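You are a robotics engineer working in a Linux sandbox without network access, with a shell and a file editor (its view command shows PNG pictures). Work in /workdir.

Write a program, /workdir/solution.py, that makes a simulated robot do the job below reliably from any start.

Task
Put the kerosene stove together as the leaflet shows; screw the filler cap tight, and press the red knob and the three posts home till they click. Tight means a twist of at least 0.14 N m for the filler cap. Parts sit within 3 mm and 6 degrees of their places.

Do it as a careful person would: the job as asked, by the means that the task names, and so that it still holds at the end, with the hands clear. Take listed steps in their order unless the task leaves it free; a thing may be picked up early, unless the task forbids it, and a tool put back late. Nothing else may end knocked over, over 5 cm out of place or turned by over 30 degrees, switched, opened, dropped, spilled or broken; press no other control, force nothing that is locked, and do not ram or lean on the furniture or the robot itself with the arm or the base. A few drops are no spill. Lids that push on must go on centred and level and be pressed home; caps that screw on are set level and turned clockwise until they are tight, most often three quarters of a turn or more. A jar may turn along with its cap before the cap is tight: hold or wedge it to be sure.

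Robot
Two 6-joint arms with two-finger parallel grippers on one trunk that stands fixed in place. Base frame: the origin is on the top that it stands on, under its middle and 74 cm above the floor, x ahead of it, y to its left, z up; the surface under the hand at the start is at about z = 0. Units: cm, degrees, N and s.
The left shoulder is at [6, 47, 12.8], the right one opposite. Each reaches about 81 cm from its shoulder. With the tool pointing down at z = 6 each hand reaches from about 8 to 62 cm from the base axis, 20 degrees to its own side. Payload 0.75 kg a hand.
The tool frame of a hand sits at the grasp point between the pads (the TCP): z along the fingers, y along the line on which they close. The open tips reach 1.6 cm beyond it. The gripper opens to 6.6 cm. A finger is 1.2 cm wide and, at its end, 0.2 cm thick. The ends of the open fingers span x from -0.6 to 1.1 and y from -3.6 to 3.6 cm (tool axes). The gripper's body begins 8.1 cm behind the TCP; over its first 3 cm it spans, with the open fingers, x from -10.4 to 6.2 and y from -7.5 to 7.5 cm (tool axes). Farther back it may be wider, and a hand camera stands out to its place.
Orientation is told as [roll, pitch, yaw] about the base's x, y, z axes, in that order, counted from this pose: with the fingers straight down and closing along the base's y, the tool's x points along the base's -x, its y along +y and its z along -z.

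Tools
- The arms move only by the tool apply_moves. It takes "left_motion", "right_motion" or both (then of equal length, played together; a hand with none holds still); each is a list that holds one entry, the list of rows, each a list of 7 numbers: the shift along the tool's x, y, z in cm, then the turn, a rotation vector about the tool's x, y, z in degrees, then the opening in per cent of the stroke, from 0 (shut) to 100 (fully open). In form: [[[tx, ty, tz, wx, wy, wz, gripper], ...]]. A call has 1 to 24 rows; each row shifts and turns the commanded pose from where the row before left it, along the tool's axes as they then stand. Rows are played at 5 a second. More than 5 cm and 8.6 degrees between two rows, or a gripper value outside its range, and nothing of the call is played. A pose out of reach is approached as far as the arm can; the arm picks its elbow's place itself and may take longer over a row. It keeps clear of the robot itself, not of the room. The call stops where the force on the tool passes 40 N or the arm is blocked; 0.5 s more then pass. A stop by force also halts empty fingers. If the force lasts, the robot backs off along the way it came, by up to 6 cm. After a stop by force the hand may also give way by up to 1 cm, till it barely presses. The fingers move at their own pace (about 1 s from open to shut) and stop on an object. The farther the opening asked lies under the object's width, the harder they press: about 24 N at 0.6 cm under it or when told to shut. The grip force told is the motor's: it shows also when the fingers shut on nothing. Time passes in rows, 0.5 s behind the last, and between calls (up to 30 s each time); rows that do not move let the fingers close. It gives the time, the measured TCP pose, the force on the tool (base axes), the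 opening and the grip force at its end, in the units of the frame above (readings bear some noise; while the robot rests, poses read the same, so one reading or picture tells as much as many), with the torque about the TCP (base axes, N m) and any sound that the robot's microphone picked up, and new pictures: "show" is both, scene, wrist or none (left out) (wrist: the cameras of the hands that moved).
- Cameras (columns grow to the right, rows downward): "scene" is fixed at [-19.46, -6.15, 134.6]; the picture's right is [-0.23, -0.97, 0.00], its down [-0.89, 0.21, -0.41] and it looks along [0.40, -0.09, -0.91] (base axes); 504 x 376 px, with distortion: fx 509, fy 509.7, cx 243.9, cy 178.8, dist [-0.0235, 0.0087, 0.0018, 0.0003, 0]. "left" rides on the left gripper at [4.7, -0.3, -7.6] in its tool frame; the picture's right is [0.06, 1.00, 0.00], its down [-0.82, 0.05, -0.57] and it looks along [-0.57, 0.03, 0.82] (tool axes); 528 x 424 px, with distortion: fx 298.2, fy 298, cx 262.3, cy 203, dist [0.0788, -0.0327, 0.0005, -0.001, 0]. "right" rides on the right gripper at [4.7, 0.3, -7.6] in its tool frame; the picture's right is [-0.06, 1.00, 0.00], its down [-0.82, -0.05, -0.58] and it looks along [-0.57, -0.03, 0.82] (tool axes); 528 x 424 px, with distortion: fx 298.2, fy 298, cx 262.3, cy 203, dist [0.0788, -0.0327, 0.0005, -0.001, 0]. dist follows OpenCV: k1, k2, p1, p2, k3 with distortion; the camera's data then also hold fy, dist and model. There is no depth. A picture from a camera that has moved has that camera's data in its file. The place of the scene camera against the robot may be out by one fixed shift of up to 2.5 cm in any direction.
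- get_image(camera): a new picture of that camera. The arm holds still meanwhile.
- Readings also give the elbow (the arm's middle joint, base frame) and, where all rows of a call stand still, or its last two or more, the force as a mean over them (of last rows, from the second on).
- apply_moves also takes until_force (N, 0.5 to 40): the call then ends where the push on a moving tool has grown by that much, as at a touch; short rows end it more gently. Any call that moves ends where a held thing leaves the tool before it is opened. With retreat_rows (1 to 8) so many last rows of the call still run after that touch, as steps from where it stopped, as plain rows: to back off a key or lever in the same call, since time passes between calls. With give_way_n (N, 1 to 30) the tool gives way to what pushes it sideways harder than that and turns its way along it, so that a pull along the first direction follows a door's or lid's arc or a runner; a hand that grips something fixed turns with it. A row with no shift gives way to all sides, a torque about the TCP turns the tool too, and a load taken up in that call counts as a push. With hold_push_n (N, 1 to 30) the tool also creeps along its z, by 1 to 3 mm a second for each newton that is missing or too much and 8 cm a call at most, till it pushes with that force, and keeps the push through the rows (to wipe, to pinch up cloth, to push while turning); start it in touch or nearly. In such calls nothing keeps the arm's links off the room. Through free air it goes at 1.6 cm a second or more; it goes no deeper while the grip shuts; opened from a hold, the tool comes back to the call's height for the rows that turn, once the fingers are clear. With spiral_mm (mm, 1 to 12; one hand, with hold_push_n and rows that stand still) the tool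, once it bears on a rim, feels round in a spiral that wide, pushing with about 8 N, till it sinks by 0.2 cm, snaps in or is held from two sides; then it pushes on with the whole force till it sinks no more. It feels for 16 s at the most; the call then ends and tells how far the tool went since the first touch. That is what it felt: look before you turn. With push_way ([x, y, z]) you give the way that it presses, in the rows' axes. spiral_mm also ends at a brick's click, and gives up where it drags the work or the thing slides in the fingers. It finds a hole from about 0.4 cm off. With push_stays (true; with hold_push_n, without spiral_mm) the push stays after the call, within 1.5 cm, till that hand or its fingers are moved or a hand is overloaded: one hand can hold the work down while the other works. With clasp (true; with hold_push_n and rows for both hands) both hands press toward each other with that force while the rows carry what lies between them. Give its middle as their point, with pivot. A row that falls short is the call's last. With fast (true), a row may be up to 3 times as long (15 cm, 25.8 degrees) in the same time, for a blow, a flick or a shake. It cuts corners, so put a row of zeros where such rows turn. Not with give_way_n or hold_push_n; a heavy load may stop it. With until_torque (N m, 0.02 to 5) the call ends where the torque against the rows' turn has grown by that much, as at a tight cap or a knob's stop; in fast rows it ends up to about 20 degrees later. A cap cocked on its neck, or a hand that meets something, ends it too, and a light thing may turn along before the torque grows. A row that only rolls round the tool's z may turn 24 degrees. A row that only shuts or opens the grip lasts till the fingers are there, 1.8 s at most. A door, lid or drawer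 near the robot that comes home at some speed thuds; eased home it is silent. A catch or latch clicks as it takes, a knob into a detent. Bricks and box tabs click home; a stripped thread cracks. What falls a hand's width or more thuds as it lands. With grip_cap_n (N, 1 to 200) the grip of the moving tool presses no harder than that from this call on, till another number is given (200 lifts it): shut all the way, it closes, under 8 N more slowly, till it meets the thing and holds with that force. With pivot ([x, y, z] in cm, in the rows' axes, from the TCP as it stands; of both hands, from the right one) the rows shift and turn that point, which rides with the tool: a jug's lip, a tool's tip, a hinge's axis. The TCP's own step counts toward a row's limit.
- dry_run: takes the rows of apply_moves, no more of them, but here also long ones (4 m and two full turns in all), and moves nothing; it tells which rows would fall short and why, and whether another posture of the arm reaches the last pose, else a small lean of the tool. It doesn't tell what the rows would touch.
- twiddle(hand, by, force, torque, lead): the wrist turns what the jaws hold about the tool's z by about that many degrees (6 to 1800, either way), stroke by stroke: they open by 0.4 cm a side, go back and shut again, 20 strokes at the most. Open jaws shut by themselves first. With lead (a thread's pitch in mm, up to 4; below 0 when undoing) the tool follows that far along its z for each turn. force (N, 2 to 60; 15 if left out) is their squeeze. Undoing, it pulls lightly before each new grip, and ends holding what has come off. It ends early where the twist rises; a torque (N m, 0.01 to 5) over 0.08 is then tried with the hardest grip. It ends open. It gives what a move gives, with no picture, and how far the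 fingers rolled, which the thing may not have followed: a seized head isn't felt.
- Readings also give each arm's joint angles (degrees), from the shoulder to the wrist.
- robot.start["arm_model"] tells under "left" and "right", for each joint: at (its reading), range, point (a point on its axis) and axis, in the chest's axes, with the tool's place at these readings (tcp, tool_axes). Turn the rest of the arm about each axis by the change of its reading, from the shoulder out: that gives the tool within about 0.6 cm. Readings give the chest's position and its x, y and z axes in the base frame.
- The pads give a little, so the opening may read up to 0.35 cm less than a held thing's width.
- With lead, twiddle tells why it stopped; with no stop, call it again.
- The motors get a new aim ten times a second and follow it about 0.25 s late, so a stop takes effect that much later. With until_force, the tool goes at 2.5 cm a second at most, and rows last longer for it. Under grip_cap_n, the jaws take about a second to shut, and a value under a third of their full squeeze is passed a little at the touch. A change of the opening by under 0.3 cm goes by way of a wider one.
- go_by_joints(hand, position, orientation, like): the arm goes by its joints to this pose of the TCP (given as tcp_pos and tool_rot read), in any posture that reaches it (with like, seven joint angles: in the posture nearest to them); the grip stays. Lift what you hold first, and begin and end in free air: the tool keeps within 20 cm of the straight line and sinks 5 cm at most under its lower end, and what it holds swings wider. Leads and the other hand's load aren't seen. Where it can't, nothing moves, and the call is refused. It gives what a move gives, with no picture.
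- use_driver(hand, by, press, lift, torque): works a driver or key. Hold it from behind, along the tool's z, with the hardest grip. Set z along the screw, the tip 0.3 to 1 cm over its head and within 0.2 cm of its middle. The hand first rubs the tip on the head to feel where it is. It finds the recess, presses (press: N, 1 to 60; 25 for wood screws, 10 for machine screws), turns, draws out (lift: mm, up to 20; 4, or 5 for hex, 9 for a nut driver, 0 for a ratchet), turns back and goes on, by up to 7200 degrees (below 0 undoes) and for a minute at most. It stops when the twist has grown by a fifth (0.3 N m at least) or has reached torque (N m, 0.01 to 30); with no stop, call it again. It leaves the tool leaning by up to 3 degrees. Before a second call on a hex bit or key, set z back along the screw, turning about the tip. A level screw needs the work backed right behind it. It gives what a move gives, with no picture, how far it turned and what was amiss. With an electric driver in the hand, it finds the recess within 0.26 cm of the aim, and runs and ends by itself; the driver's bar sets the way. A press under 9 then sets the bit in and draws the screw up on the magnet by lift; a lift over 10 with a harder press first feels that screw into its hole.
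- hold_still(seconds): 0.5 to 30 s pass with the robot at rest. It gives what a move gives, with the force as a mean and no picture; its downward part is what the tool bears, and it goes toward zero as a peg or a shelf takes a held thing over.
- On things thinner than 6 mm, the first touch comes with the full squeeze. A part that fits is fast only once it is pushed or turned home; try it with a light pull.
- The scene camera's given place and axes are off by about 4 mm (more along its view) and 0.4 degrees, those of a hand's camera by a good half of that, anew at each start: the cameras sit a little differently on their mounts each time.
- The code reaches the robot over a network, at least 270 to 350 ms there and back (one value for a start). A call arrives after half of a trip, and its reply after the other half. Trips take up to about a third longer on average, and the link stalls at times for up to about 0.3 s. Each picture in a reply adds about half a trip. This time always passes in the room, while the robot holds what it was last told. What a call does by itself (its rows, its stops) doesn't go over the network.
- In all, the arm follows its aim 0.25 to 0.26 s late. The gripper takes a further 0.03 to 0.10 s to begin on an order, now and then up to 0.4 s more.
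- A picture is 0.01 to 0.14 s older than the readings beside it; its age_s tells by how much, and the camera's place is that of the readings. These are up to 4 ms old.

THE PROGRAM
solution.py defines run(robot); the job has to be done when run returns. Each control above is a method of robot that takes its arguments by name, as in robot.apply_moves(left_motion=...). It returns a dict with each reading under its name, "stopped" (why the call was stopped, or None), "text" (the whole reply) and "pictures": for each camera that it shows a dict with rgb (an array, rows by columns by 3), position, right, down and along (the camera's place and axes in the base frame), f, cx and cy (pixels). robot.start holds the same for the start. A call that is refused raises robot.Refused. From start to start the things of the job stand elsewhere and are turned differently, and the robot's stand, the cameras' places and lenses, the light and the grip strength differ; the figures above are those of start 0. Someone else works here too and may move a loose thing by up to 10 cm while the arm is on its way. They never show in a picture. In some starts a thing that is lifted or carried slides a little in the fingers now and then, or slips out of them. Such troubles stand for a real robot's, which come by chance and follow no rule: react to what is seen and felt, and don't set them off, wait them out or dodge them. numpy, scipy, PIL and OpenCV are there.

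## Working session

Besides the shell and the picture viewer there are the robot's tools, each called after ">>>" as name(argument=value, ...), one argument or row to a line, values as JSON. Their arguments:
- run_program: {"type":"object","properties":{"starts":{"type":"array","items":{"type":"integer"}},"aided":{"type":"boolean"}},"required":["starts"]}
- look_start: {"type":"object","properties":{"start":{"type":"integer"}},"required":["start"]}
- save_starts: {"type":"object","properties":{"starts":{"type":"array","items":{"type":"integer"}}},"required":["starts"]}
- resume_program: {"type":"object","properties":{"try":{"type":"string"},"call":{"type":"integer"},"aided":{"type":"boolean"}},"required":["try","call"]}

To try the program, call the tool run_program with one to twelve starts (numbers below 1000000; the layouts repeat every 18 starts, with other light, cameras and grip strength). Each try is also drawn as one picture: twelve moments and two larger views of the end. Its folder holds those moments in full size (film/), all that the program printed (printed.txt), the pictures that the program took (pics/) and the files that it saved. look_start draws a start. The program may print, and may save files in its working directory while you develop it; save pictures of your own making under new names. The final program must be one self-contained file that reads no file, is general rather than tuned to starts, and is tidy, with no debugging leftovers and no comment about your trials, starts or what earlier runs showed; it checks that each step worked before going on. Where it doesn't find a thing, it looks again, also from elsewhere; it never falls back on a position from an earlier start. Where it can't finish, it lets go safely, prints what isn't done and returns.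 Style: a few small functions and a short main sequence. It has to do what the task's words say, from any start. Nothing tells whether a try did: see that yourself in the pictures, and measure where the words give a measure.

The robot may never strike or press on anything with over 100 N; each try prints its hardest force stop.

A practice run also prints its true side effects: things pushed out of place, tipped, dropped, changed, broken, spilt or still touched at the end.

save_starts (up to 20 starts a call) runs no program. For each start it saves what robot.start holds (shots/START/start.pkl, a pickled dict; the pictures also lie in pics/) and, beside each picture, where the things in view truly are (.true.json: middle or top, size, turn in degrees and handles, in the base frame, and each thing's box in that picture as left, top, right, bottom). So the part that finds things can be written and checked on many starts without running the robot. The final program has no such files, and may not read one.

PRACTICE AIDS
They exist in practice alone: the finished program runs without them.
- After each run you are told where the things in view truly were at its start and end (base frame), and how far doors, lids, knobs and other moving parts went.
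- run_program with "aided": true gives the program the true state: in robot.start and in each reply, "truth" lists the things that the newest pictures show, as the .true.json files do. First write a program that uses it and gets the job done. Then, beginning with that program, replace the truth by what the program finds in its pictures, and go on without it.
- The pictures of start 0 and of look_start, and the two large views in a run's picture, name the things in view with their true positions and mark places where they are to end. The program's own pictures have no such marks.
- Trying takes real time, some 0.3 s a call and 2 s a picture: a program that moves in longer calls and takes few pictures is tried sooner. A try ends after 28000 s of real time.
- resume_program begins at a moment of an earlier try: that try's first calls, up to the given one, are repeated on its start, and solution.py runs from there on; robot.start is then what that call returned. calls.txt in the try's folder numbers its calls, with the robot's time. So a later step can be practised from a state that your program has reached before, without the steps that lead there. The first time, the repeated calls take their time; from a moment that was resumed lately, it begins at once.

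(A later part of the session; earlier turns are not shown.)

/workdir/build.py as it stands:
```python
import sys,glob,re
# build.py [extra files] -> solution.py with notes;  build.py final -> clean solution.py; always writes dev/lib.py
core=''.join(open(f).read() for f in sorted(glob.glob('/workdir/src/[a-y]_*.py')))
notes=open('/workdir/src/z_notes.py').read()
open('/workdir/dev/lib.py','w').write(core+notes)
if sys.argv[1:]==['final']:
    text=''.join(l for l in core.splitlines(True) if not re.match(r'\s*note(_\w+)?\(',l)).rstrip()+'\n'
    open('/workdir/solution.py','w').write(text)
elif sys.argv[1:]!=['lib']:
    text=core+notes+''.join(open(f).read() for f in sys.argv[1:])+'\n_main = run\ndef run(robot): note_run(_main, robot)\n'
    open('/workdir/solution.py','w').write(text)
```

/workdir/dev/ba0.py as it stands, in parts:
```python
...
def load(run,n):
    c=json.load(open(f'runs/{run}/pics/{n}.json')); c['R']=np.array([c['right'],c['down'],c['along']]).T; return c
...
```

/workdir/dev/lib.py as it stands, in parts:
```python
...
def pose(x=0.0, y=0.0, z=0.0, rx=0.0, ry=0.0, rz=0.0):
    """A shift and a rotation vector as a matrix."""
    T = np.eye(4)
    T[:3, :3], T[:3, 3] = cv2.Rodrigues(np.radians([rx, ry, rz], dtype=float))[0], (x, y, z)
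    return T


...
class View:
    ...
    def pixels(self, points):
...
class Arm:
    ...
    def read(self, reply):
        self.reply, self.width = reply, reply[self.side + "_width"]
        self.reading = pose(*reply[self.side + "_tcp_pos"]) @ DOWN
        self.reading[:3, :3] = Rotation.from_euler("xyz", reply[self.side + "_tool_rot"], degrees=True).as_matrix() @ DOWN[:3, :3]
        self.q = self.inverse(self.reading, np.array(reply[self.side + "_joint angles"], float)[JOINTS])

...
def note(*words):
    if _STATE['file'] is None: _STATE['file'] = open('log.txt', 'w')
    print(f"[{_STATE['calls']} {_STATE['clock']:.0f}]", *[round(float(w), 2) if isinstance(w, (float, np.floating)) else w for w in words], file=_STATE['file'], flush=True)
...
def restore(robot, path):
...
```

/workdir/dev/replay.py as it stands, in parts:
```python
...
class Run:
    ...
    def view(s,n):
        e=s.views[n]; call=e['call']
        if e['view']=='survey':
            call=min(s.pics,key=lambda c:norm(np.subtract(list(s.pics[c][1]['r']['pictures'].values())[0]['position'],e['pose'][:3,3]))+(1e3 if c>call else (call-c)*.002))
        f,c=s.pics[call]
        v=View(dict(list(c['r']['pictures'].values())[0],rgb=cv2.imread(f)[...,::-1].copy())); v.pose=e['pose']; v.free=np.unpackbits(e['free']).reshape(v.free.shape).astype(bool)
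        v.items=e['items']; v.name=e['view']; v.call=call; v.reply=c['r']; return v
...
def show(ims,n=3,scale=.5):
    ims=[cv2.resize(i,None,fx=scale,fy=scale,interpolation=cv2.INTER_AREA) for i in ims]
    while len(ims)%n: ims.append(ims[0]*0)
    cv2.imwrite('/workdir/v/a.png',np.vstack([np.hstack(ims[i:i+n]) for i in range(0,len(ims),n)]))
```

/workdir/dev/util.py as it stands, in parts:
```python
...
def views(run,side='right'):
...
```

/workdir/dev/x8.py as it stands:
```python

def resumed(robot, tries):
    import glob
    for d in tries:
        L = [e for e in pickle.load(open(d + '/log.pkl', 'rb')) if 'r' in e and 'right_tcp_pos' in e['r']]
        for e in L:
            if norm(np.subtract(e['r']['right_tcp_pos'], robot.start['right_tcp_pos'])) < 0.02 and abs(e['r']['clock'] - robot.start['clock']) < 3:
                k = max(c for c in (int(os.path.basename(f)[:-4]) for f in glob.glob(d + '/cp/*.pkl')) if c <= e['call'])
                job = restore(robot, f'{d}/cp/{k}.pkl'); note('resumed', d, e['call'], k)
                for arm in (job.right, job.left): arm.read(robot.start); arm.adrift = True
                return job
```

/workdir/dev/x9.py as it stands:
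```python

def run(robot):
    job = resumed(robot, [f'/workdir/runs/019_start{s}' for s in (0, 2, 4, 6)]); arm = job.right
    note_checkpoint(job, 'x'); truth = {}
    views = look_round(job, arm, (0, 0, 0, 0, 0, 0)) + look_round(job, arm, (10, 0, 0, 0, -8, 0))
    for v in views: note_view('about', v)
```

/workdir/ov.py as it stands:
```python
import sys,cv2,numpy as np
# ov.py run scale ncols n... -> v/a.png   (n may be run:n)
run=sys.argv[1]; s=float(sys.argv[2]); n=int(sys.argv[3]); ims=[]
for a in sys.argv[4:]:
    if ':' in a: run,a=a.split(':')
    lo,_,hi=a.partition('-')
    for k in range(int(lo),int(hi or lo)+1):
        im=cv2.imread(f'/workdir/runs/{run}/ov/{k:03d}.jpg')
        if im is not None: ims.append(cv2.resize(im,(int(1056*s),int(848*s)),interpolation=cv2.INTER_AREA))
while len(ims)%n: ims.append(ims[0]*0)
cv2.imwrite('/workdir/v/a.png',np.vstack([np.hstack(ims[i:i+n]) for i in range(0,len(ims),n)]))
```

```bash
cd /workdir; python3 build.py dev/x8.py dev/x9.py; for s in 0 2 4 6; do tail -1 runs/019_start$s/calls.txt | cut -c1-100; grep -E "DROP|\] T " runs/019_start$s/log.txt | awk '/DROP/{if(l)print l; print; l=""} /\] T /{l=$0} END{print l}' | cut -c1-260; done
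```

```text
287 627.3 s apply_moves
[71 145] DROP knob 7 [ 26.45 -31.07   8.57]
[89 186] T []
[97 205] DROP cap 6 [ 22.9  -17.15  11.4 ]
[113 241] T []
[121 260] DROP tube 4 [24.99 -1.88 10.94]
[133 283] T []
[142 306] DROP tube 8 [27.18 -3.38 17.83]
[154 331] T [('wick tube', 23.8, -0.4, 2.8, 90, 169.0)]
[163 355] DROP tube 5 [25.16  8.51 21.9 ]
[174 377] T [('wick tube', 26.0, 8.9, 2.8, 90, 57.0), ('wick tube', 23.8, -0.4, 2.8, 90, 169.0)]
[182 398] DROP tube 7 [27.89  9.28 22.12]
[194 422] T [('wick tube', 26.0, 8.9, 2.8, 90, 58.0), ('wick tube', 23.8, -0.5, 2.8, 90, 169.0)]
[202 442] DROP spreader 5 [ 43.89 -15.79  10.69]
[219 477] T [('flame spreader', 46.8, -18.3, 1.2, 0, 86.0)]
[227 498] DROP wide sleeve 6 [ 43.44 -42.05  10.28]
[244 531] T [('wide sleeve', 44.0, -51.1, 3.8, 3, 121.0)]
[252 551] DROP post 7 [31.35 -4.58 11.35]
[267 583] T []
[276 606] DROP post 8 [29.19  5.06 20.12]
[287 627] T [('steel post', 34.2, -0.5, 0.6, 90, 26.0), ('steel post', 27.5, 5.8, 7.1, 11, 79.0)]
309 701.1 s apply_moves
[71 147] DROP knob 5 [ 27.19 -38.24   9.62]
[90 191] T []
[98 209] DROP cap 5 [ 21.02 -27.39  10.17]
[116 251] T []
[124 271] DROP tube 6 [19.46 -7.98 19.33]
[140 306] T [('wick tube', -1.5, -15.7, 0.6, 90, 30.0)]
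[148 326] DROP tube 4 [20.91 -5.   10.49]
[165 365] T [('wick tube', -1.5, -15.7, 0.6, 90, 30.0), ('wick tube', 15.2, -3.3, 2.8, 90, 126.0)]
[173 386] DROP tube 9 [24.43 -3.63 20.98]
[189 422] T [('wick tube', -1.5, -15.7, 0.6, 90, 30.0), ('wick tube', 25.9, -1.1, 2.8, 90, -140.0), ('wick tube', 15.2, -3.3, 2.8, 90, 126.0)]
[203 456] DROP spreader 4 [ 42.49 -20.99  14.27]
[224 502] T [('flame spreader', 48.2, -19.4, 1.2, 0, 92.0)]
[232 524] DROP wide sleeve 9 [ 48.2  -39.56  13.26]
[253 571] T [('wide sleeve', 51.1, -44.5, 4.7, 16, 113.0)]
[261 592] DROP post 9 [ 30.92 -13.38  12.4 ]
[281 637] T [('steel post', 33.9, -10.8, 0.6, 90, -128.0)]
[289 656] DROP post 9 [ 26.69 -12.42  14.26]
[309 701] T [('steel post', 20.5, -14.0, 0.6, 90, -46.0), ('steel post', 33.9, -10.8, 0.6, 90, -128.0)]
294 635.4 s apply_moves
[70 138] DROP knob 8 [ 28.46 -24.89  10.02]
[91 184] T [('wick knob', 23.4, -50.3, 1.0, 180, -72.0)]
[110 231] DROP tube 8 [26.71 -6.02 16.85]
[127 267] T [('wick tube', 19.6, -4.3, 2.8, 90, 16.0)]
[135 287] DROP tube 8 [26.71 -7.27 12.97]
[152 323] T [('wick tube', 19.6, -4.4, 2.8, 90, 16.0), ('wick tube', 26.1, -0.9, 0.6, 90, 121.0)]
[160 343] DROP tube 9 [26.22 -0.5  16.65]
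[172 367] T [('wick tube', 19.6, -4.4, 2.8, 90, 16.0), ('wick tube', 23.8, 27.9, 0.6, 90, 115.0), ('wick tube', 26.1, -0.9, 0.6, 90, 121.0)]
[180 388] DROP tube 8 [26.89  5.06 15.76]
[192 411] T [('wick tube', 19.6, -4.4, 2.8, 90, 16.0), ('wick tube', 26.1, -0.9, 0.6, 90, 121.0)]
[200 430] DROP spreader 7 [ 39.01 -17.82  17.71]
[221 475] T [('flame spreader', 48.9, -18.3, 1.2, 0, -144.0)]
[230 498] DROP wide sleeve 5 [ 45.24 -44.58   9.8 ]
[247 531] T [('wide sleeve', 46.1, -51.7, 3.6, 0, 90.0)]
[255 552] DROP post 9 [32.16 -7.5  13.43]
[275 596] T [('steel post', 22.0, 3.2, 7.2, 6, 65.0), ('steel post', 36.2, -7.7, 0.6, 90, -109.0)]
[283 614] DROP post 8 [26.51 -3.03  9.98]
[294 635] T [('steel post', 32.9, -2.8, 0.6, 90, -136.0), ('steel post', 22.0, 3.2, 7.2, 7, 65.0), ('steel post', 36.1, -8.0, 0.6, 90, -109.0)]
329 722.1 s apply_moves
[70 138] DROP knob 8 [ 26.78 -45.8    7.53]
[89 186] T [('wick knob', 25.3, -45.8, 1.3, 88, -173.0)]
[97 206] DROP cap 9 [ 23.88 -23.95  11.74]
[115 246] T [('filler cap', 20.9, -25.9, 0.9, 0, 47.0)]
[123 265] DROP tube 4 [ 25.17 -16.99   9.71]
[144 310] T [('wick tube', 10.5, -15.2, 0.6, 90, 100.0)]
[152 332] DROP tube 7 [ 25.54 -14.28  18.95]
[172 377] T [('wick tube', 10.5, -15.2, 0.6, 90, 100.0), ('wick tube', 24.4, -8.7, 2.8, 90, -177.0)]
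[180 397] DROP tube 4 [22.88 -5.06 17.39]
[197 433] T [('wick tube', 10.5, -15.2, 0.6, 90, 100.0), ('wick tube', 24.4, -8.7, 2.8, 90, -177.0)]
[205 452] DROP tube 5 [20.97 -1.77 19.82]
[221 484] T [('wick tube', 10.3, 0.8, 0.6, 90, 100.0), ('wick tube', 10.5, -15.2, 0.6, 90, 100.0), ('wick tube', 24.4, -8.7, 2.8, 90, -177.0)]
[230 505] DROP spreader 6 [ 44.63 -25.21  13.56]
[251 552] T [('flame spreader', 48.2, -26.3, 1.2, 0, 107.0)]
[260 574] DROP wide sleeve 4 [ 40.6  -57.35   9.17]
[277 608] T [('wide sleeve', 41.9, -63.1, 3.8, 2, 87.0)]
[285 628] DROP post 7 [ 32.31 -16.58  11.38]
[305 671] T [('steel post', 35.6, -16.5, 0.6, 90, 49.0)]
[313 690] DROP post 9 [ 27.32 -11.17  22.15]
[329 722] T [('steel post', 21.1, -2.2, 2.8, 90, -41.0), ('steel post', 27.6, -7.2, 7.1, 11, 88.0), ('steel post', 35.6, -16.5, 0.6, 90, 49.0)]
```

>>> resume_program(
  try="019_start0",
  call=287,
  aided=true,
)

```text
start 0: the program ran to its end; ended at 716 s after 62 calls; force stops 0; side effects: none; picture: runs/021_start0/film.png
truly, at the start (base frame, cm): stove tank middle [33.0, -18.0, 4.3], turned -90.0 degrees; wick tube middle [22.1, 17.0, 3.1], turned 70.0 degrees; wick tube middle [20.4, 12.3, 3.1], turned 70.0 degrees; wick tube middle [18.7, 7.6, 3.1], turned 70.0 degrees; wick tube middle [17.0, 2.9, 3.1], turned 70.0 degrees; wick tube middle [24.6, 10.8, 3.1], turned 70.0 degrees; wick tube middle [22.9, 6.1, 3.1], turned 70.0 degrees; burner plate middle [48.1, 1.1, 1.0], turned -87.0 degrees; narrow sleeve middle [45.3, 14.3, 3.6], turned 121.0 degrees; wide sleeve middle [40.2, -58.4, 3.6], turned 91.0 degrees; heat shield middle [25.8, -55.5, 3.0], turned 92.0 degrees; flame spreader middle [51.9, -18.4, 1.2], turned 93.0 degrees; pot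 ring middle [42.7, -40.0, 1.2], turned -84.0 degrees; steel post middle [30.5, 12.4, 7.2], turned 70.0 degrees; steel post middle [28.5, 6.7, 7.2], turned 70.0 degrees; steel post middle [26.5, 1.1, 7.2], turned 70.0 degrees
truly, at the end (base frame, cm): stove tank middle [33.0, -18.0, 4.3], turned -90.0 degrees; wick tube middle [24.6, 13.3, 4.8], turned 78.0 degrees; wick tube middle [20.2, 12.0, 3.1], turned 71.0 degrees; wick tube middle [18.6, 7.3, 3.1], turned 71.0 degrees; wick tube middle [18.1, 2.4, 4.8], turned 80.0 degrees; wick tube middle [25.9, 8.9, 2.8], turned 58.0 degrees; wick tube middle [23.8, -0.5, 2.8], turned 169.0 degrees; burner plate middle [48.1, 1.1, 1.0], turned -87.0 degrees; narrow sleeve middle [45.3, 14.3, 3.6], turned 121.0 degrees; wide sleeve middle [44.0, -51.1, 3.8], turned 121.0 degrees; heat shield middle [25.8, -55.5, 3.0], turned 92.0 degrees; flame spreader middle [46.8, -18.3, 1.2], turned 86.0 degrees; pot ring middle [42.7, -40.0, 1.2], turned -84.0 degrees; steel post middle [34.2, -0.5, 0.6], turned 26.0 degrees; steel post middle [27.5, 5.8, 7.1], turned 79.0 degrees; steel post middle [29.4, -2.7, 6.7], turned 49.0 degrees
```

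>>> resume_program(
  try="019_start2",
  call=309,
  aided=true,
)

```text
start 2: the program ran to its end; ended at 701 s after 0 calls; force stops 0; side effects: none; picture: runs/022_start2/film.png
truly, at the start (base frame, cm): stove tank middle [32.2, -23.6, 4.3], turned -89.0 degrees; wick tube middle [18.5, 8.5, 3.1], turned 60.0 degrees; wick tube middle [15.9, 4.2, 3.1], turned 60.0 degrees; wick tube middle [13.4, -0.1, 3.1], turned 60.0 degrees; wick tube middle [10.9, -4.4, 3.1], turned 60.0 degrees; wick tube middle [19.8, 1.9, 3.1], turned 60.0 degrees; wick tube middle [17.3, -2.4, 3.1], turned 60.0 degrees; burner plate middle [40.1, -3.9, 1.0], turned -91.0 degrees; narrow sleeve middle [35.1, 7.4, 3.6], turned 88.0 degrees; wide sleeve middle [53.5, -62.9, 3.6], turned 108.0 degrees; heat shield middle [20.8, -59.2, 3.0], turned 93.0 degrees; flame spreader middle [47.4, -20.0, 1.2], turned 95.0 degrees; pot ring middle [39.5, -45.0, 1.2], turned -90.0 degrees; steel post middle [25.9, 2.4, 7.2], turned 60.0 degrees; steel post middle [22.9, -2.8, 7.2], turned 60.0 degrees; steel post middle [19.8, -8.0, 7.2], turned 60.0 degrees
truly, at the end (base frame, cm): stove tank middle [32.2, -23.6, 4.3], turned -89.0 degrees; wick tube middle [18.5, 8.4, 3.1], turned 60.0 degrees; wick tube middle [15.9, 4.1, 3.1], turned 60.0 degrees; wick tube middle [13.4, -0.2, 3.1], turned 60.0 degrees; wick tube middle [-1.5, -15.7, 0.6], turned 30.0 degrees; wick tube middle [25.9, -1.1, 2.8], turned -140.0 degrees; wick tube middle [15.2, -3.3, 2.8], turned 126.0 degrees; burner plate middle [40.1, -3.9, 1.0], turned -91.0 degrees; narrow sleeve middle [35.1, 7.4, 3.6], turned 88.0 degrees; wide sleeve middle [51.1, -44.5, 4.7], turned 113.0 degrees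; heat shield middle [20.8, -59.2, 3.0], turned 93.0 degrees; flame spreader middle [48.2, -19.4, 1.2], turned 92.0 degrees; pot ring middle [39.5, -45.0, 1.2], turned -90.0 degrees; steel post middle [20.5, -14.0, 0.6], turned -46.0 degrees; steel post middle [22.9, -2.8, 7.2], turned 60.0 degrees; steel post middle [33.9, -10.8, 0.6], turned -128.0 degrees
Traceback (most recent call last):
  File "solution.py", line 1403, in note_run
    try: main(Spy(robot))
         ~~~~^^^^^^^^^^^^
  File "solution.py", line 1444, in run
    job = resumed(robot, [f'/workdir/runs/019_start{s}' for s in (0, 2, 4, 6)]); arm = job.right
                                                                                       ^^^^^^^^^
AttributeError: 'NoneType' object has no attribute 'right'
```

>>> resume_program(
  try="019_start6",
  call=329,
  aided=true,
)

```text
start 6: the program ran to its end; ended at 722 s after 0 calls; force stops 0; side effects: none; picture: runs/023_start6/film.png
truly, at the start (base frame, cm): stove tank middle [33.0, -28.0, 4.3], turned -90.0 degrees; wick tube middle [17.7, -9.1, 3.1], turned 93.0 degrees; wick tube middle [18.0, -14.1, 3.1], turned 93.0 degrees; wick tube middle [21.9, -3.9, 3.1], turned 93.0 degrees; wick tube middle [22.2, -8.9, 3.1], turned 93.0 degrees; burner plate middle [42.1, -9.7, 1.0], turned -83.0 degrees; narrow sleeve middle [34.9, 6.4, 3.6], turned 82.0 degrees; wide sleeve middle [36.7, -67.1, 3.6], turned 83.0 degrees; heat shield middle [20.7, -63.9, 3.0], turned 90.0 degrees; flame spreader middle [48.7, -25.8, 1.2], turned 88.0 degrees; pot ring middle [40.9, -49.7, 1.2], turned -91.0 degrees; steel post middle [26.7, -0.2, 7.2], turned 93.0 degrees; steel post middle [27.1, -6.1, 7.2], turned 93.0 degrees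; steel post middle [27.4, -12.1, 7.2], turned 93.0 degrees; filler cap middle [14.6, -35.6, 0.9], turned 62.0 degrees; wick knob middle [23.5, -51.6, 1.0], turned 110.0 degrees
truly, at the end (base frame, cm): stove tank middle [33.0, -28.0, 4.3], turned -90.0 degrees; wick tube middle [10.3, 0.8, 0.6], turned 100.0 degrees; wick tube middle [17.4, -4.3, 3.1], turned 92.0 degrees; wick tube middle [17.6, -9.3, 3.1], turned 93.0 degrees; wick tube middle [10.5, -15.2, 0.6], turned 100.0 degrees; wick tube middle [18.5, 0.2, 2.8], turned 47.0 degrees; wick tube middle [24.1, -8.7, 2.8], turned -174.0 degrees; burner plate middle [42.1, -9.6, 1.0], turned -84.0 degrees; narrow sleeve middle [34.9, 6.4, 3.6], turned 82.0 degrees; wide sleeve middle [41.9, -63.1, 3.8], turned 87.0 degrees; heat shield middle [20.7, -63.9, 3.0], turned 90.0 degrees; flame spreader middle [48.2, -26.3, 1.2], turned 107.0 degrees; pot ring middle [40.9, -49.7, 1.2], turned -91.0 degrees; steel post middle [21.1, -2.2, 2.8], turned -41.0 degrees; steel post middle [27.6, -7.2, 7.1], turned 88.0 degrees; steel post middle [35.6, -16.5, 0.6], turned 49.0 degrees
Traceback (most recent call last):
  File "solution.py", line 1403, in note_run
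    try: main(Spy(robot))
         ~~~~^^^^^^^^^^^^
  File "solution.py", line 1444, in run
    job = resumed(robot, [f'/workdir/runs/019_start{s}' for s in (0, 2, 4, 6)]); arm = job.right
                                                                                       ^^^^^^^^^
AttributeError: 'NoneType' object has no attribute 'right'
```

>>> resume_program(
  try="019_start4",
  call=294,
  aided=true,
)

```text
start 4: the program ran to its end; ended at 636 s after 0 calls; force stops 0; side effects: none; picture: runs/024_start4/film.png
truly, at the start (base frame, cm): stove tank middle [33.0, -18.0, 4.3], turned -90.0 degrees; burner plate middle [39.6, 0.9, 1.0], turned -89.0 degrees; narrow sleeve middle [39.7, 13.3, 3.6], turned 83.0 degrees; wide sleeve middle [43.5, -58.7, 3.6], turned 79.0 degrees; heat shield middle [27.3, -56.7, 3.0], turned 99.0 degrees; flame spreader middle [48.4, -22.3, 1.2], turned 82.0 degrees; pot ring middle [38.7, -39.4, 1.2], turned -90.0 degrees; steel post middle [25.3, 8.9, 7.2], turned 65.0 degrees; steel post middle [22.8, 3.5, 7.2], turned 65.0 degrees; steel post middle [20.2, -1.9, 7.2], turned 65.0 degrees; filler cap middle [18.6, -24.0, 0.9], turned 65.0 degrees; wick knob middle [24.0, -31.4, 1.0], turned 110.0 degrees; cinnamon cup middle [40.7, 47.5, 2.0], turned 90.0 degrees; coriander cup middle [32.3, 47.2, 2.0], turned 90.0 degrees; cardamom cup middle [32.7, 39.2, 2.0], turned 90.0 degrees; cup lid middle [41.0, 39.3, 0.6], turned 90.0 degrees
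truly, at the end (base frame, cm): stove tank middle [33.0, -18.0, 4.3], turned -90.0 degrees; wick tube middle [23.5, 9.4, 4.8], turned 74.0 degrees; wick tube middle [19.6, -4.4, 2.8], turned 16.0 degrees; wick tube middle [23.8, 27.9, 0.6], turned 115.0 degrees; wick tube middle [26.0, -7.0, 0.6], turned 88.0 degrees; burner plate middle [39.6, 0.9, 1.0], turned -89.0 degrees; narrow sleeve middle [39.7, 13.3, 3.6], turned 83.0 degrees; wide sleeve middle [46.1, -51.7, 3.6], turned 90.0 degrees; heat shield middle [27.3, -56.7, 3.0], turned 99.0 degrees; flame spreader middle [48.9, -18.3, 1.2], turned -144.0 degrees; pot ring middle [38.7, -39.4, 1.2], turned -90.0 degrees; steel post middle [32.9, -2.8, 0.6], turned -136.0 degrees; steel post middle [22.0, 3.2, 7.2], turned 65.0 degrees; steel post middle [36.1, -8.0, 0.6], turned -109.0 degrees; filler cap middle [17.7, -17.2, 0.9], turned 66.0 degrees; wick knob middle [23.4, -50.3, 1.0], turned -72.0 degrees
Traceback (most recent call last):
  File "solution.py", line 1403, in note_run
    try: main(Spy(robot))
         ~~~~^^^^^^^^^^^^
  File "solution.py", line 1444, in run
    job = resumed(robot, [f'/workdir/runs/019_start{s}' for s in (0, 2, 4, 6)]); arm = job.right
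                                                                                       ^^^^^^^^^
AttributeError: 'NoneType' object has no attribute 'right'
```

```bash
cd /workdir; cat > dev/x8.py <<'EOF'

def resumed(robot, tries):
    import glob
    best = None
    for d in tries:
        for e in pickle.load(open(d + '/log.pkl', 'rb')):
            if 'r' in e and 'right_tcp_pos' in e['r']:
                cost = norm(np.subtract(e['r']['right_tcp_pos'], robot.start['right_tcp_pos'])) + abs(e['r']['clock'] - robot.start['clock']) / 3
                if best is None or cost < best[0]: best = cost, d, e['call']
    cost, d, call = best
    k = max(c for c in (int(os.path.basename(f)[:-4]) for f in glob.glob(d + '/cp/*.pkl')) if c <= call)
    job = restore(robot, f'{d}/cp/{k}.pkl'); note('resumed', d, call, k, cost)
    for arm in (job.right, job.left): arm.read(robot.start); arm.adrift = True
    return job
EOF
python3 build.py dev/x8.py dev/x9.py
```

```text
(no output)
```

>>> resume_program(
  try="019_start2",
  call=309,
  aided=true,
)

```text
start 2: the program ran to its end; ended at 796 s after 64 calls; force stops 0; side effects: none; picture: runs/025_start2/film.png
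truly, at the start (base frame, cm): stove tank middle [32.2, -23.6, 4.3], turned -89.0 degrees; wick tube middle [18.5, 8.5, 3.1], turned 60.0 degrees; wick tube middle [15.9, 4.2, 3.1], turned 60.0 degrees; wick tube middle [13.4, -0.1, 3.1], turned 60.0 degrees; wick tube middle [10.9, -4.4, 3.1], turned 60.0 degrees; wick tube middle [19.8, 1.9, 3.1], turned 60.0 degrees; wick tube middle [17.3, -2.4, 3.1], turned 60.0 degrees; burner plate middle [40.1, -3.9, 1.0], turned -91.0 degrees; narrow sleeve middle [35.1, 7.4, 3.6], turned 88.0 degrees; wide sleeve middle [53.5, -62.9, 3.6], turned 108.0 degrees; heat shield middle [20.8, -59.2, 3.0], turned 93.0 degrees; flame spreader middle [47.4, -20.0, 1.2], turned 95.0 degrees; pot ring middle [39.5, -45.0, 1.2], turned -90.0 degrees; steel post middle [25.9, 2.4, 7.2], turned 60.0 degrees; steel post middle [22.9, -2.8, 7.2], turned 60.0 degrees; steel post middle [19.8, -8.0, 7.2], turned 60.0 degrees
truly, at the end (base frame, cm): stove tank middle [32.2, -23.6, 4.3], turned -89.0 degrees; wick tube middle [18.5, 8.4, 3.1], turned 60.0 degrees; wick tube middle [15.9, 4.1, 3.1], turned 60.0 degrees; wick tube middle [13.4, -0.2, 3.1], turned 60.0 degrees; wick tube middle [-1.5, -15.7, 0.6], turned 30.0 degrees; wick tube middle [25.9, -1.1, 2.8], turned -140.0 degrees; wick tube middle [15.2, -3.3, 2.8], turned 126.0 degrees; burner plate middle [40.1, -3.9, 1.0], turned -91.0 degrees; narrow sleeve middle [35.1, 7.4, 3.6], turned 88.0 degrees; wide sleeve middle [51.1, -44.5, 4.7], turned 113.0 degrees; heat shield middle [20.8, -59.2, 3.0], turned 93.0 degrees; flame spreader middle [48.2, -19.4, 1.2], turned 92.0 degrees; pot ring middle [39.5, -45.0, 1.2], turned -90.0 degrees; steel post middle [20.5, -14.0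, 0.6], turned -46.0 degrees; steel post middle [22.9, -2.8, 7.2], turned 60.0 degrees; steel post middle [33.9, -10.8, 0.6], turned -128.0 degrees
```

>>> resume_program(
  try="019_start6",
  call=329,
  aided=true,
)

```text
start 6: the program ran to its end; ended at 810 s after 64 calls; force stops 0; side effects: none; picture: runs/026_start6/film.png
truly, at the start (base frame, cm): stove tank middle [33.0, -28.0, 4.3], turned -90.0 degrees; wick tube middle [17.7, -9.1, 3.1], turned 93.0 degrees; wick tube middle [18.0, -14.1, 3.1], turned 93.0 degrees; wick tube middle [21.9, -3.9, 3.1], turned 93.0 degrees; wick tube middle [22.2, -8.9, 3.1], turned 93.0 degrees; burner plate middle [42.1, -9.7, 1.0], turned -83.0 degrees; narrow sleeve middle [34.9, 6.4, 3.6], turned 82.0 degrees; wide sleeve middle [36.7, -67.1, 3.6], turned 83.0 degrees; heat shield middle [20.7, -63.9, 3.0], turned 90.0 degrees; flame spreader middle [48.7, -25.8, 1.2], turned 88.0 degrees; pot ring middle [40.9, -49.7, 1.2], turned -91.0 degrees; steel post middle [26.7, -0.2, 7.2], turned 93.0 degrees; steel post middle [27.1, -6.1, 7.2], turned 93.0 degrees; steel post middle [27.4, -12.1, 7.2], turned 93.0 degrees; filler cap middle [14.6, -35.6, 0.9], turned 62.0 degrees; wick knob middle [23.5, -51.6, 1.0], turned 110.0 degrees
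truly, at the end (base frame, cm): stove tank middle [33.0, -28.0, 4.3], turned -90.0 degrees; wick tube middle [10.3, 0.8, 0.6], turned 100.0 degrees; wick tube middle [17.4, -4.3, 3.1], turned 92.0 degrees; wick tube middle [17.6, -9.3, 3.1], turned 93.0 degrees; wick tube middle [10.5, -15.2, 0.6], turned 100.0 degrees; wick tube middle [18.5, 0.2, 2.8], turned 47.0 degrees; wick tube middle [24.1, -8.7, 2.8], turned -174.0 degrees; burner plate middle [42.1, -9.6, 1.0], turned -84.0 degrees; narrow sleeve middle [34.9, 6.4, 3.6], turned 82.0 degrees; wide sleeve middle [41.9, -63.1, 3.8], turned 87.0 degrees; heat shield middle [20.7, -63.9, 3.0], turned 90.0 degrees; flame spreader middle [48.2, -26.3, 1.2], turned 107.0 degrees; pot ring middle [40.9, -49.7, 1.2], turned -91.0 degrees; steel post middle [21.1, -2.2, 2.8], turned -41.0 degrees; steel post middle [27.6, -7.2, 7.1], turned 88.0 degrees; steel post middle [35.6, -16.5, 0.6], turned 49.0 degrees
```

>>> resume_program(
  try="019_start4",
  call=294,
  aided=true,
)

```text
start 4: the program ran to its end; ended at 723 s after 62 calls; force stops 0; side effects: none; picture: runs/027_start4/film.png
truly, at the start (base frame, cm): stove tank middle [33.0, -18.0, 4.3], turned -90.0 degrees; burner plate middle [39.6, 0.9, 1.0], turned -89.0 degrees; narrow sleeve middle [39.7, 13.3, 3.6], turned 83.0 degrees; wide sleeve middle [43.5, -58.7, 3.6], turned 79.0 degrees; heat shield middle [27.3, -56.7, 3.0], turned 99.0 degrees; flame spreader middle [48.4, -22.3, 1.2], turned 82.0 degrees; pot ring middle [38.7, -39.4, 1.2], turned -90.0 degrees; steel post middle [25.3, 8.9, 7.2], turned 65.0 degrees; steel post middle [22.8, 3.5, 7.2], turned 65.0 degrees; steel post middle [20.2, -1.9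, 7.2], turned 65.0 degrees; filler cap middle [18.6, -24.0, 0.9], turned 65.0 degrees; wick knob middle [24.0, -31.4, 1.0], turned 110.0 degrees; cinnamon cup middle [40.7, 47.5, 2.0], turned 90.0 degrees; coriander cup middle [32.3, 47.2, 2.0], turned 90.0 degrees; cardamom cup middle [32.7, 39.2, 2.0], turned 90.0 degrees; cup lid middle [41.0, 39.3, 0.6], turned 90.0 degrees
truly, at the end (base frame, cm): stove tank middle [33.0, -18.0, 4.3], turned -90.0 degrees; wick tube middle [23.5, 9.4, 4.8], turned 74.0 degrees; wick tube middle [19.6, -4.4, 2.8], turned 16.0 degrees; wick tube middle [23.8, 27.9, 0.6], turned 115.0 degrees; wick tube middle [26.0, -7.0, 0.6], turned 88.0 degrees; burner plate middle [39.6, 0.9, 1.0], turned -89.0 degrees; narrow sleeve middle [39.7, 13.3, 3.6], turned 83.0 degrees; wide sleeve middle [46.1, -51.7, 3.6], turned 90.0 degrees; heat shield middle [27.3, -56.7, 3.0], turned 99.0 degrees; flame spreader middle [48.9, -18.3, 1.2], turned -144.0 degrees; pot ring middle [38.7, -39.4, 1.2], turned -90.0 degrees; steel post middle [32.9, -2.8, 0.6], turned -136.0 degrees; steel post middle [22.0, 3.2, 7.2], turned 65.0 degrees; steel post middle [36.1, -8.0, 0.6], turned -109.0 degrees; filler cap middle [17.7, -17.2, 0.9], turned 66.0 degrees; wick knob middle [23.4, -50.3, 1.0], turned -72.0 degrees
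```

```bash
cd /workdir; for r in 021_start0 025_start2 026_start6 027_start4; do echo $r $(ls runs/$r/ov | wc -l) $(head -1 runs/$r/log.txt); done; python3 ov.py 021_start0 0.5 3 4-9
```

```text
021_start0 20 [0 0] resumed /workdir/runs/019_start0 286 278
025_start2 21 [0 0] resumed /workdir/runs/019_start2 309 291 0.04
026_start6 21 [0 0] resumed /workdir/runs/019_start6 329 315 0.02
027_start4 20 [0 0] resumed /workdir/runs/019_start4 294 285 0.02
```

View /workdir/v/a.png

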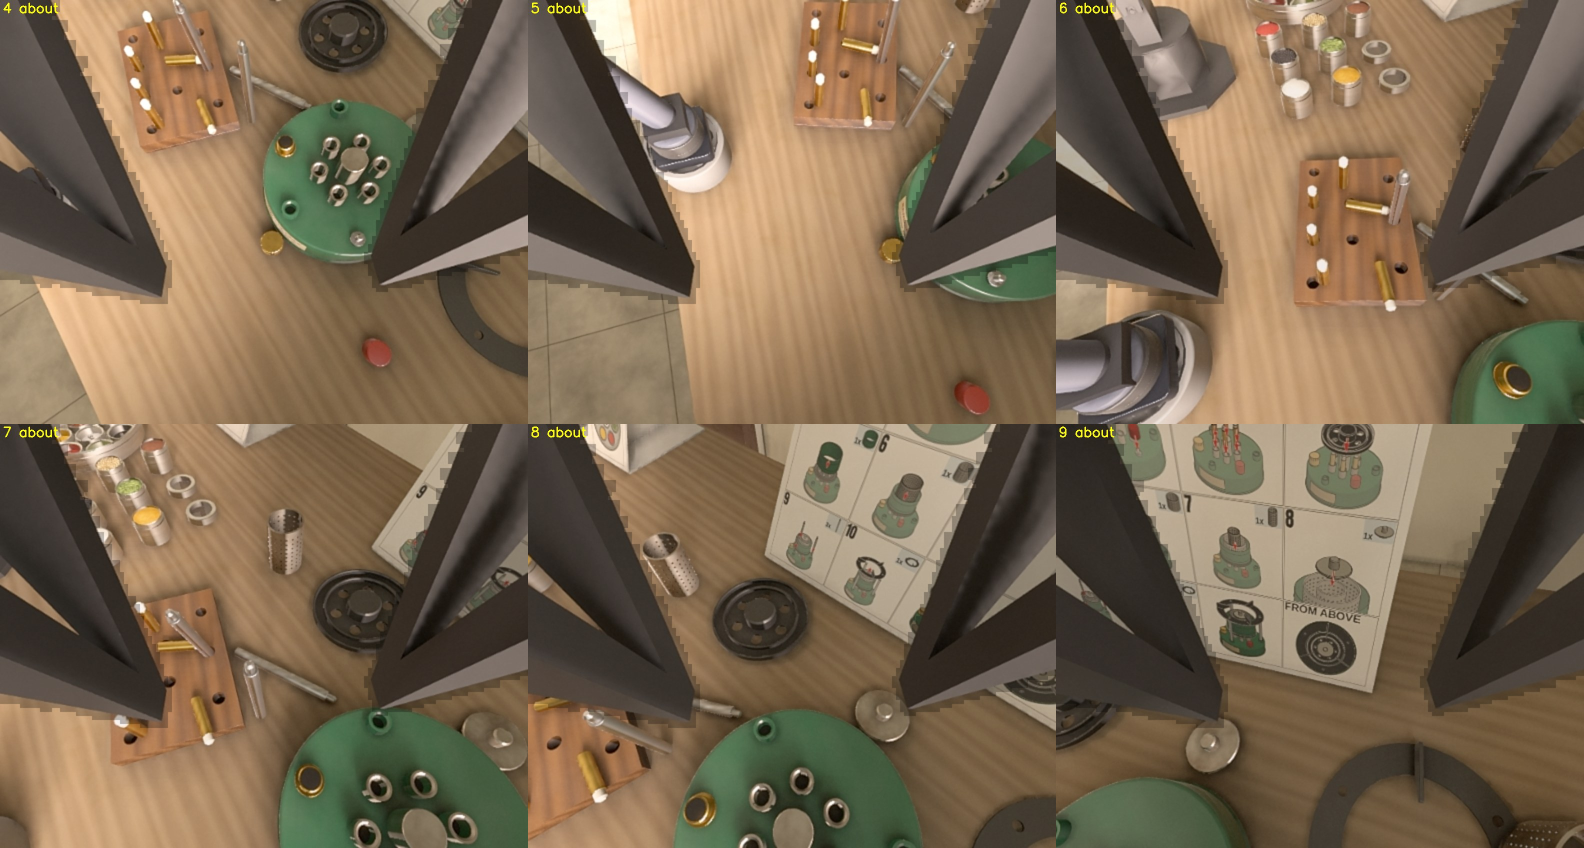

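```bash
cd /workdir; cat > dev/t21.py <<'EOF'
import sys; sys.path.insert(0,'/workdir/dev')
from replay import *
ims=[]
def crop(v,p,half=30):
    u,w=v.pixels(np.array(p,float)).astype(int)
    if not(half<u<528-half and half<w<424-half) or not v.free[w,u]: return
    im=(255*(v.rgb[w-half:w+half,u-half:u+half,::-1]/255.)**.7).astype(np.uint8)
    ims.append(cv2.resize(im[::-1,::-1],(240,240),interpolation=cv2.INTER_CUBIC))
for name,p in (('019_start6',(25.3,-45.8,1.3)),('019_start4',(23.4,-50.3,1.0))):
    r=Run(name)
    for n,e in r.views.items():
        if e['view'].startswith('about knob') : crop(r.view(n),p)
r=Run('026_start6')
for n in r.views: crop(r.view(n),(25.3,-45.8,1.3))
r=Run('017_start101')
for n in (33,45,93,105,129): v=r.view(n); crop(v,v.items[0][:3,3]+(0,0,1),45)
show(ims,7,.8); print(len(ims))
EOF
python3 dev/t21.py
```

```text
Traceback (most recent call last):
  File "/workdir/dev/t21.py", line 13, in <module>
    r=Run('026_start6')
  File "/workdir/dev/replay.py", line 11, in __init__
    assert len(files)==len(calls),(len(files),len(calls))
           ^^^^^^^^^^^^^^^^^^^^^^
AssertionError: (22, 21)
```

View /workdir/v/a.png

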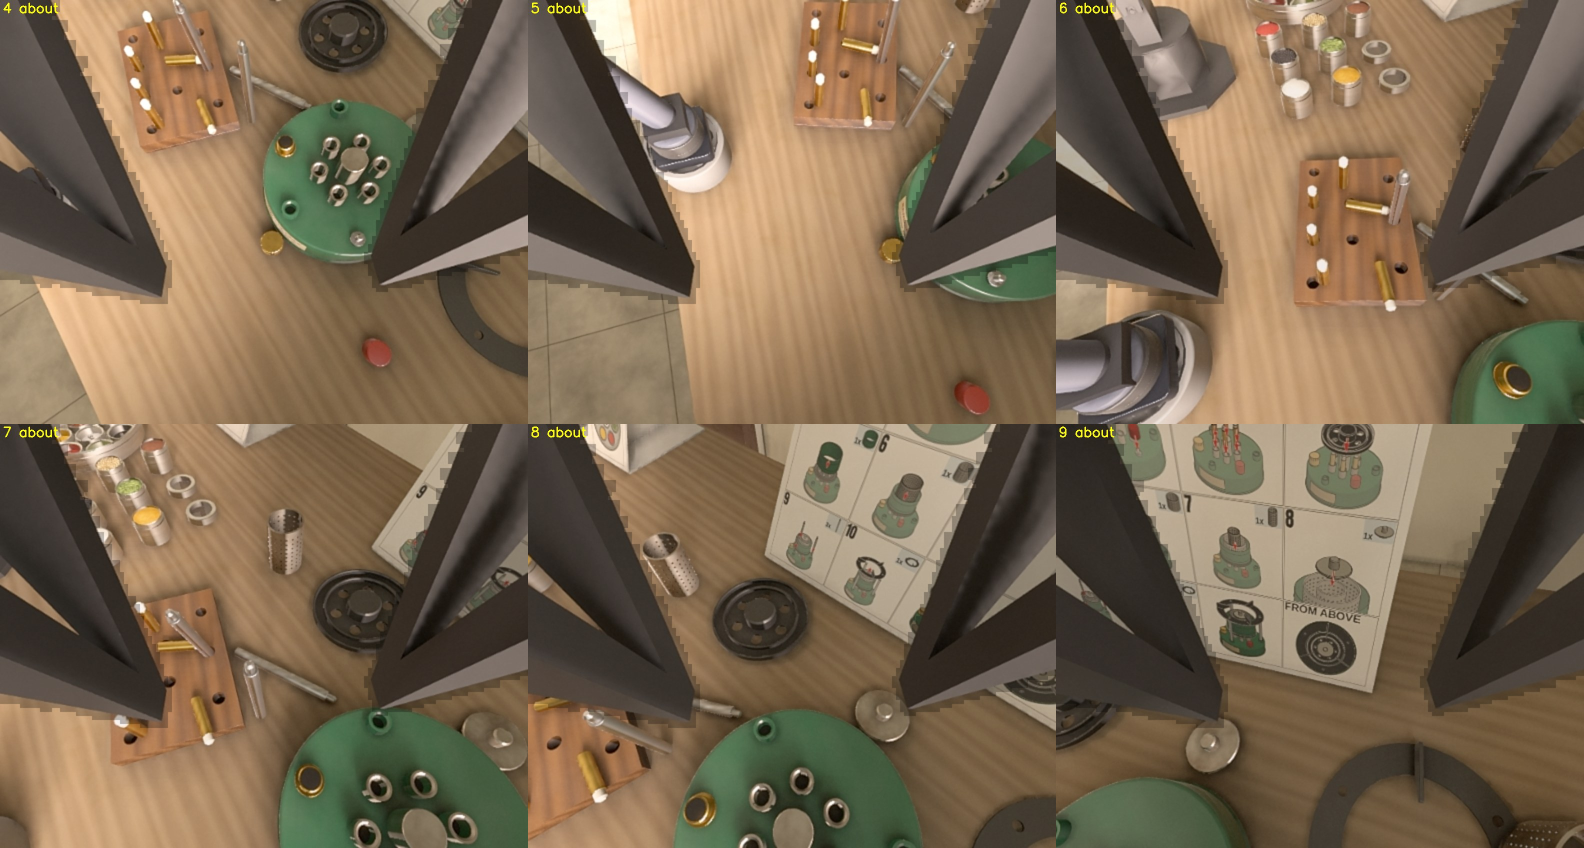

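```bash
cd /workdir; ls runs/026_start6/pics/*.png | head -4; sed -i 's/        assert len(files)==len(calls),(len(files),len(calls))/        files=files[len(files)-len(calls):]/' dev/replay.py; python3 dev/t21.py
```

```text
runs/026_start6/pics/378_right.png
runs/026_start6/pics/382_right.png
runs/026_start6/pics/385_right.png
runs/026_start6/pics/388_right.png
13
```

View /workdir/v/a.png

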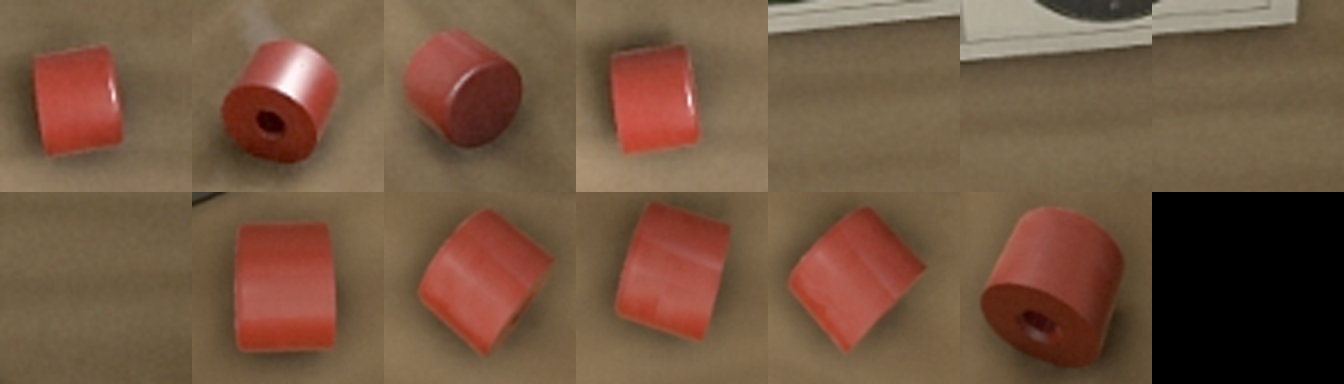

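```bash
cd /workdir; ls runs/026_start6/pics/ | grep png | tr '\n' ' '; python3 - <<'EOF'
import pickle,json,glob
L=pickle.load(open('/workdir/runs/026_start6/log.pkl','rb'))
c=[e for e in L if 'r' in e and e['r'].get('pictures')]
print([ (e['call'],e['r']['pictures']['right']['position']) for e in c[:2]+c[-1:]])
fs=sorted(glob.glob('/workdir/runs/026_start6/pics/*right.json'))
for f in fs[:3]+fs[-2:]: print(f, json.load(open(f)).get('position'))
EOF
```

```text
378_right.png 382_right.png 385_right.png 388_right.png 391_right.png 394_right.png 397_right.png 400_right.png 403_right.png 407_right.png 410_right.png 413_right.png 416_right.png 419_right.png 422_right.png 425_right.png 428_right.png 431_right.png 434_right.png 438_right.png 441_right.png 444_right.png [(4, array([ 29.68, -55.48,  38.63])), (7, array([ 31.26, -46.89,  38.5 ])), (64, array([ 47.84, -46.9 ,  33.12]))]
/workdir/runs/026_start6/pics/378_right.json [26.47, -13.22, 26.47]
/workdir/runs/026_start6/pics/382_right.json [29.68, -55.48, 38.63]
/workdir/runs/026_start6/pics/385_right.json [31.26, -46.89, 38.5]
/workdir/runs/026_start6/pics/441_right.json [42.6, -25.85, 33.08]
/workdir/runs/026_start6/pics/444_right.json [47.84, -46.9, 33.12]
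```

```bash
cd /workdir; cat > dev/t22.py <<'EOF'
import sys; sys.path.insert(0,'/workdir/dev')
from replay import *
for name,p in (('019_start4',(23.4,-50.3,1.0)),('026_start6',(25.3,-45.8,1.3))):
    r=Run(name)
    for n,e in r.views.items():
        if name[:3]=='019' and not e['view'].startswith('about knob'): continue
        v=r.view(n); uv=v.pixels(np.array(p,float)); 
        if 0<uv[0]<528 and 0<uv[1]<424: print(name,n,uv,v.pose[:3,3],v.reply['pictures']['right']['position'],[ (t['name'],t['centre'],t['tilt']) for t in v.reply['truth'] if 'knob' in t['name']])
EOF
python3 dev/t22.py; python3 ov.py 026_start6 0.4 4 1-4
```

```text
026_start6 1 [322.62  63.1 ] [ 29.35 -55.27  38.82] [ 47.84 -46.9   33.12] []
026_start6 2 [267.89  77.4 ] [ 30.89 -46.74  38.72] [ 47.84 -46.9   33.12] []
026_start6 3 [207.16  74.09] [ 29.26 -38.03  38.72] [ 47.84 -46.9   33.12] []
026_start6 4 [149.41  48.85] [ 24.81 -30.63  38.69] [ 47.84 -46.9   33.12] []
026_start6 13 [227.4    4.74] [ 31.75 -41.89  37.72] [ 47.84 -46.9   33.12] []
```

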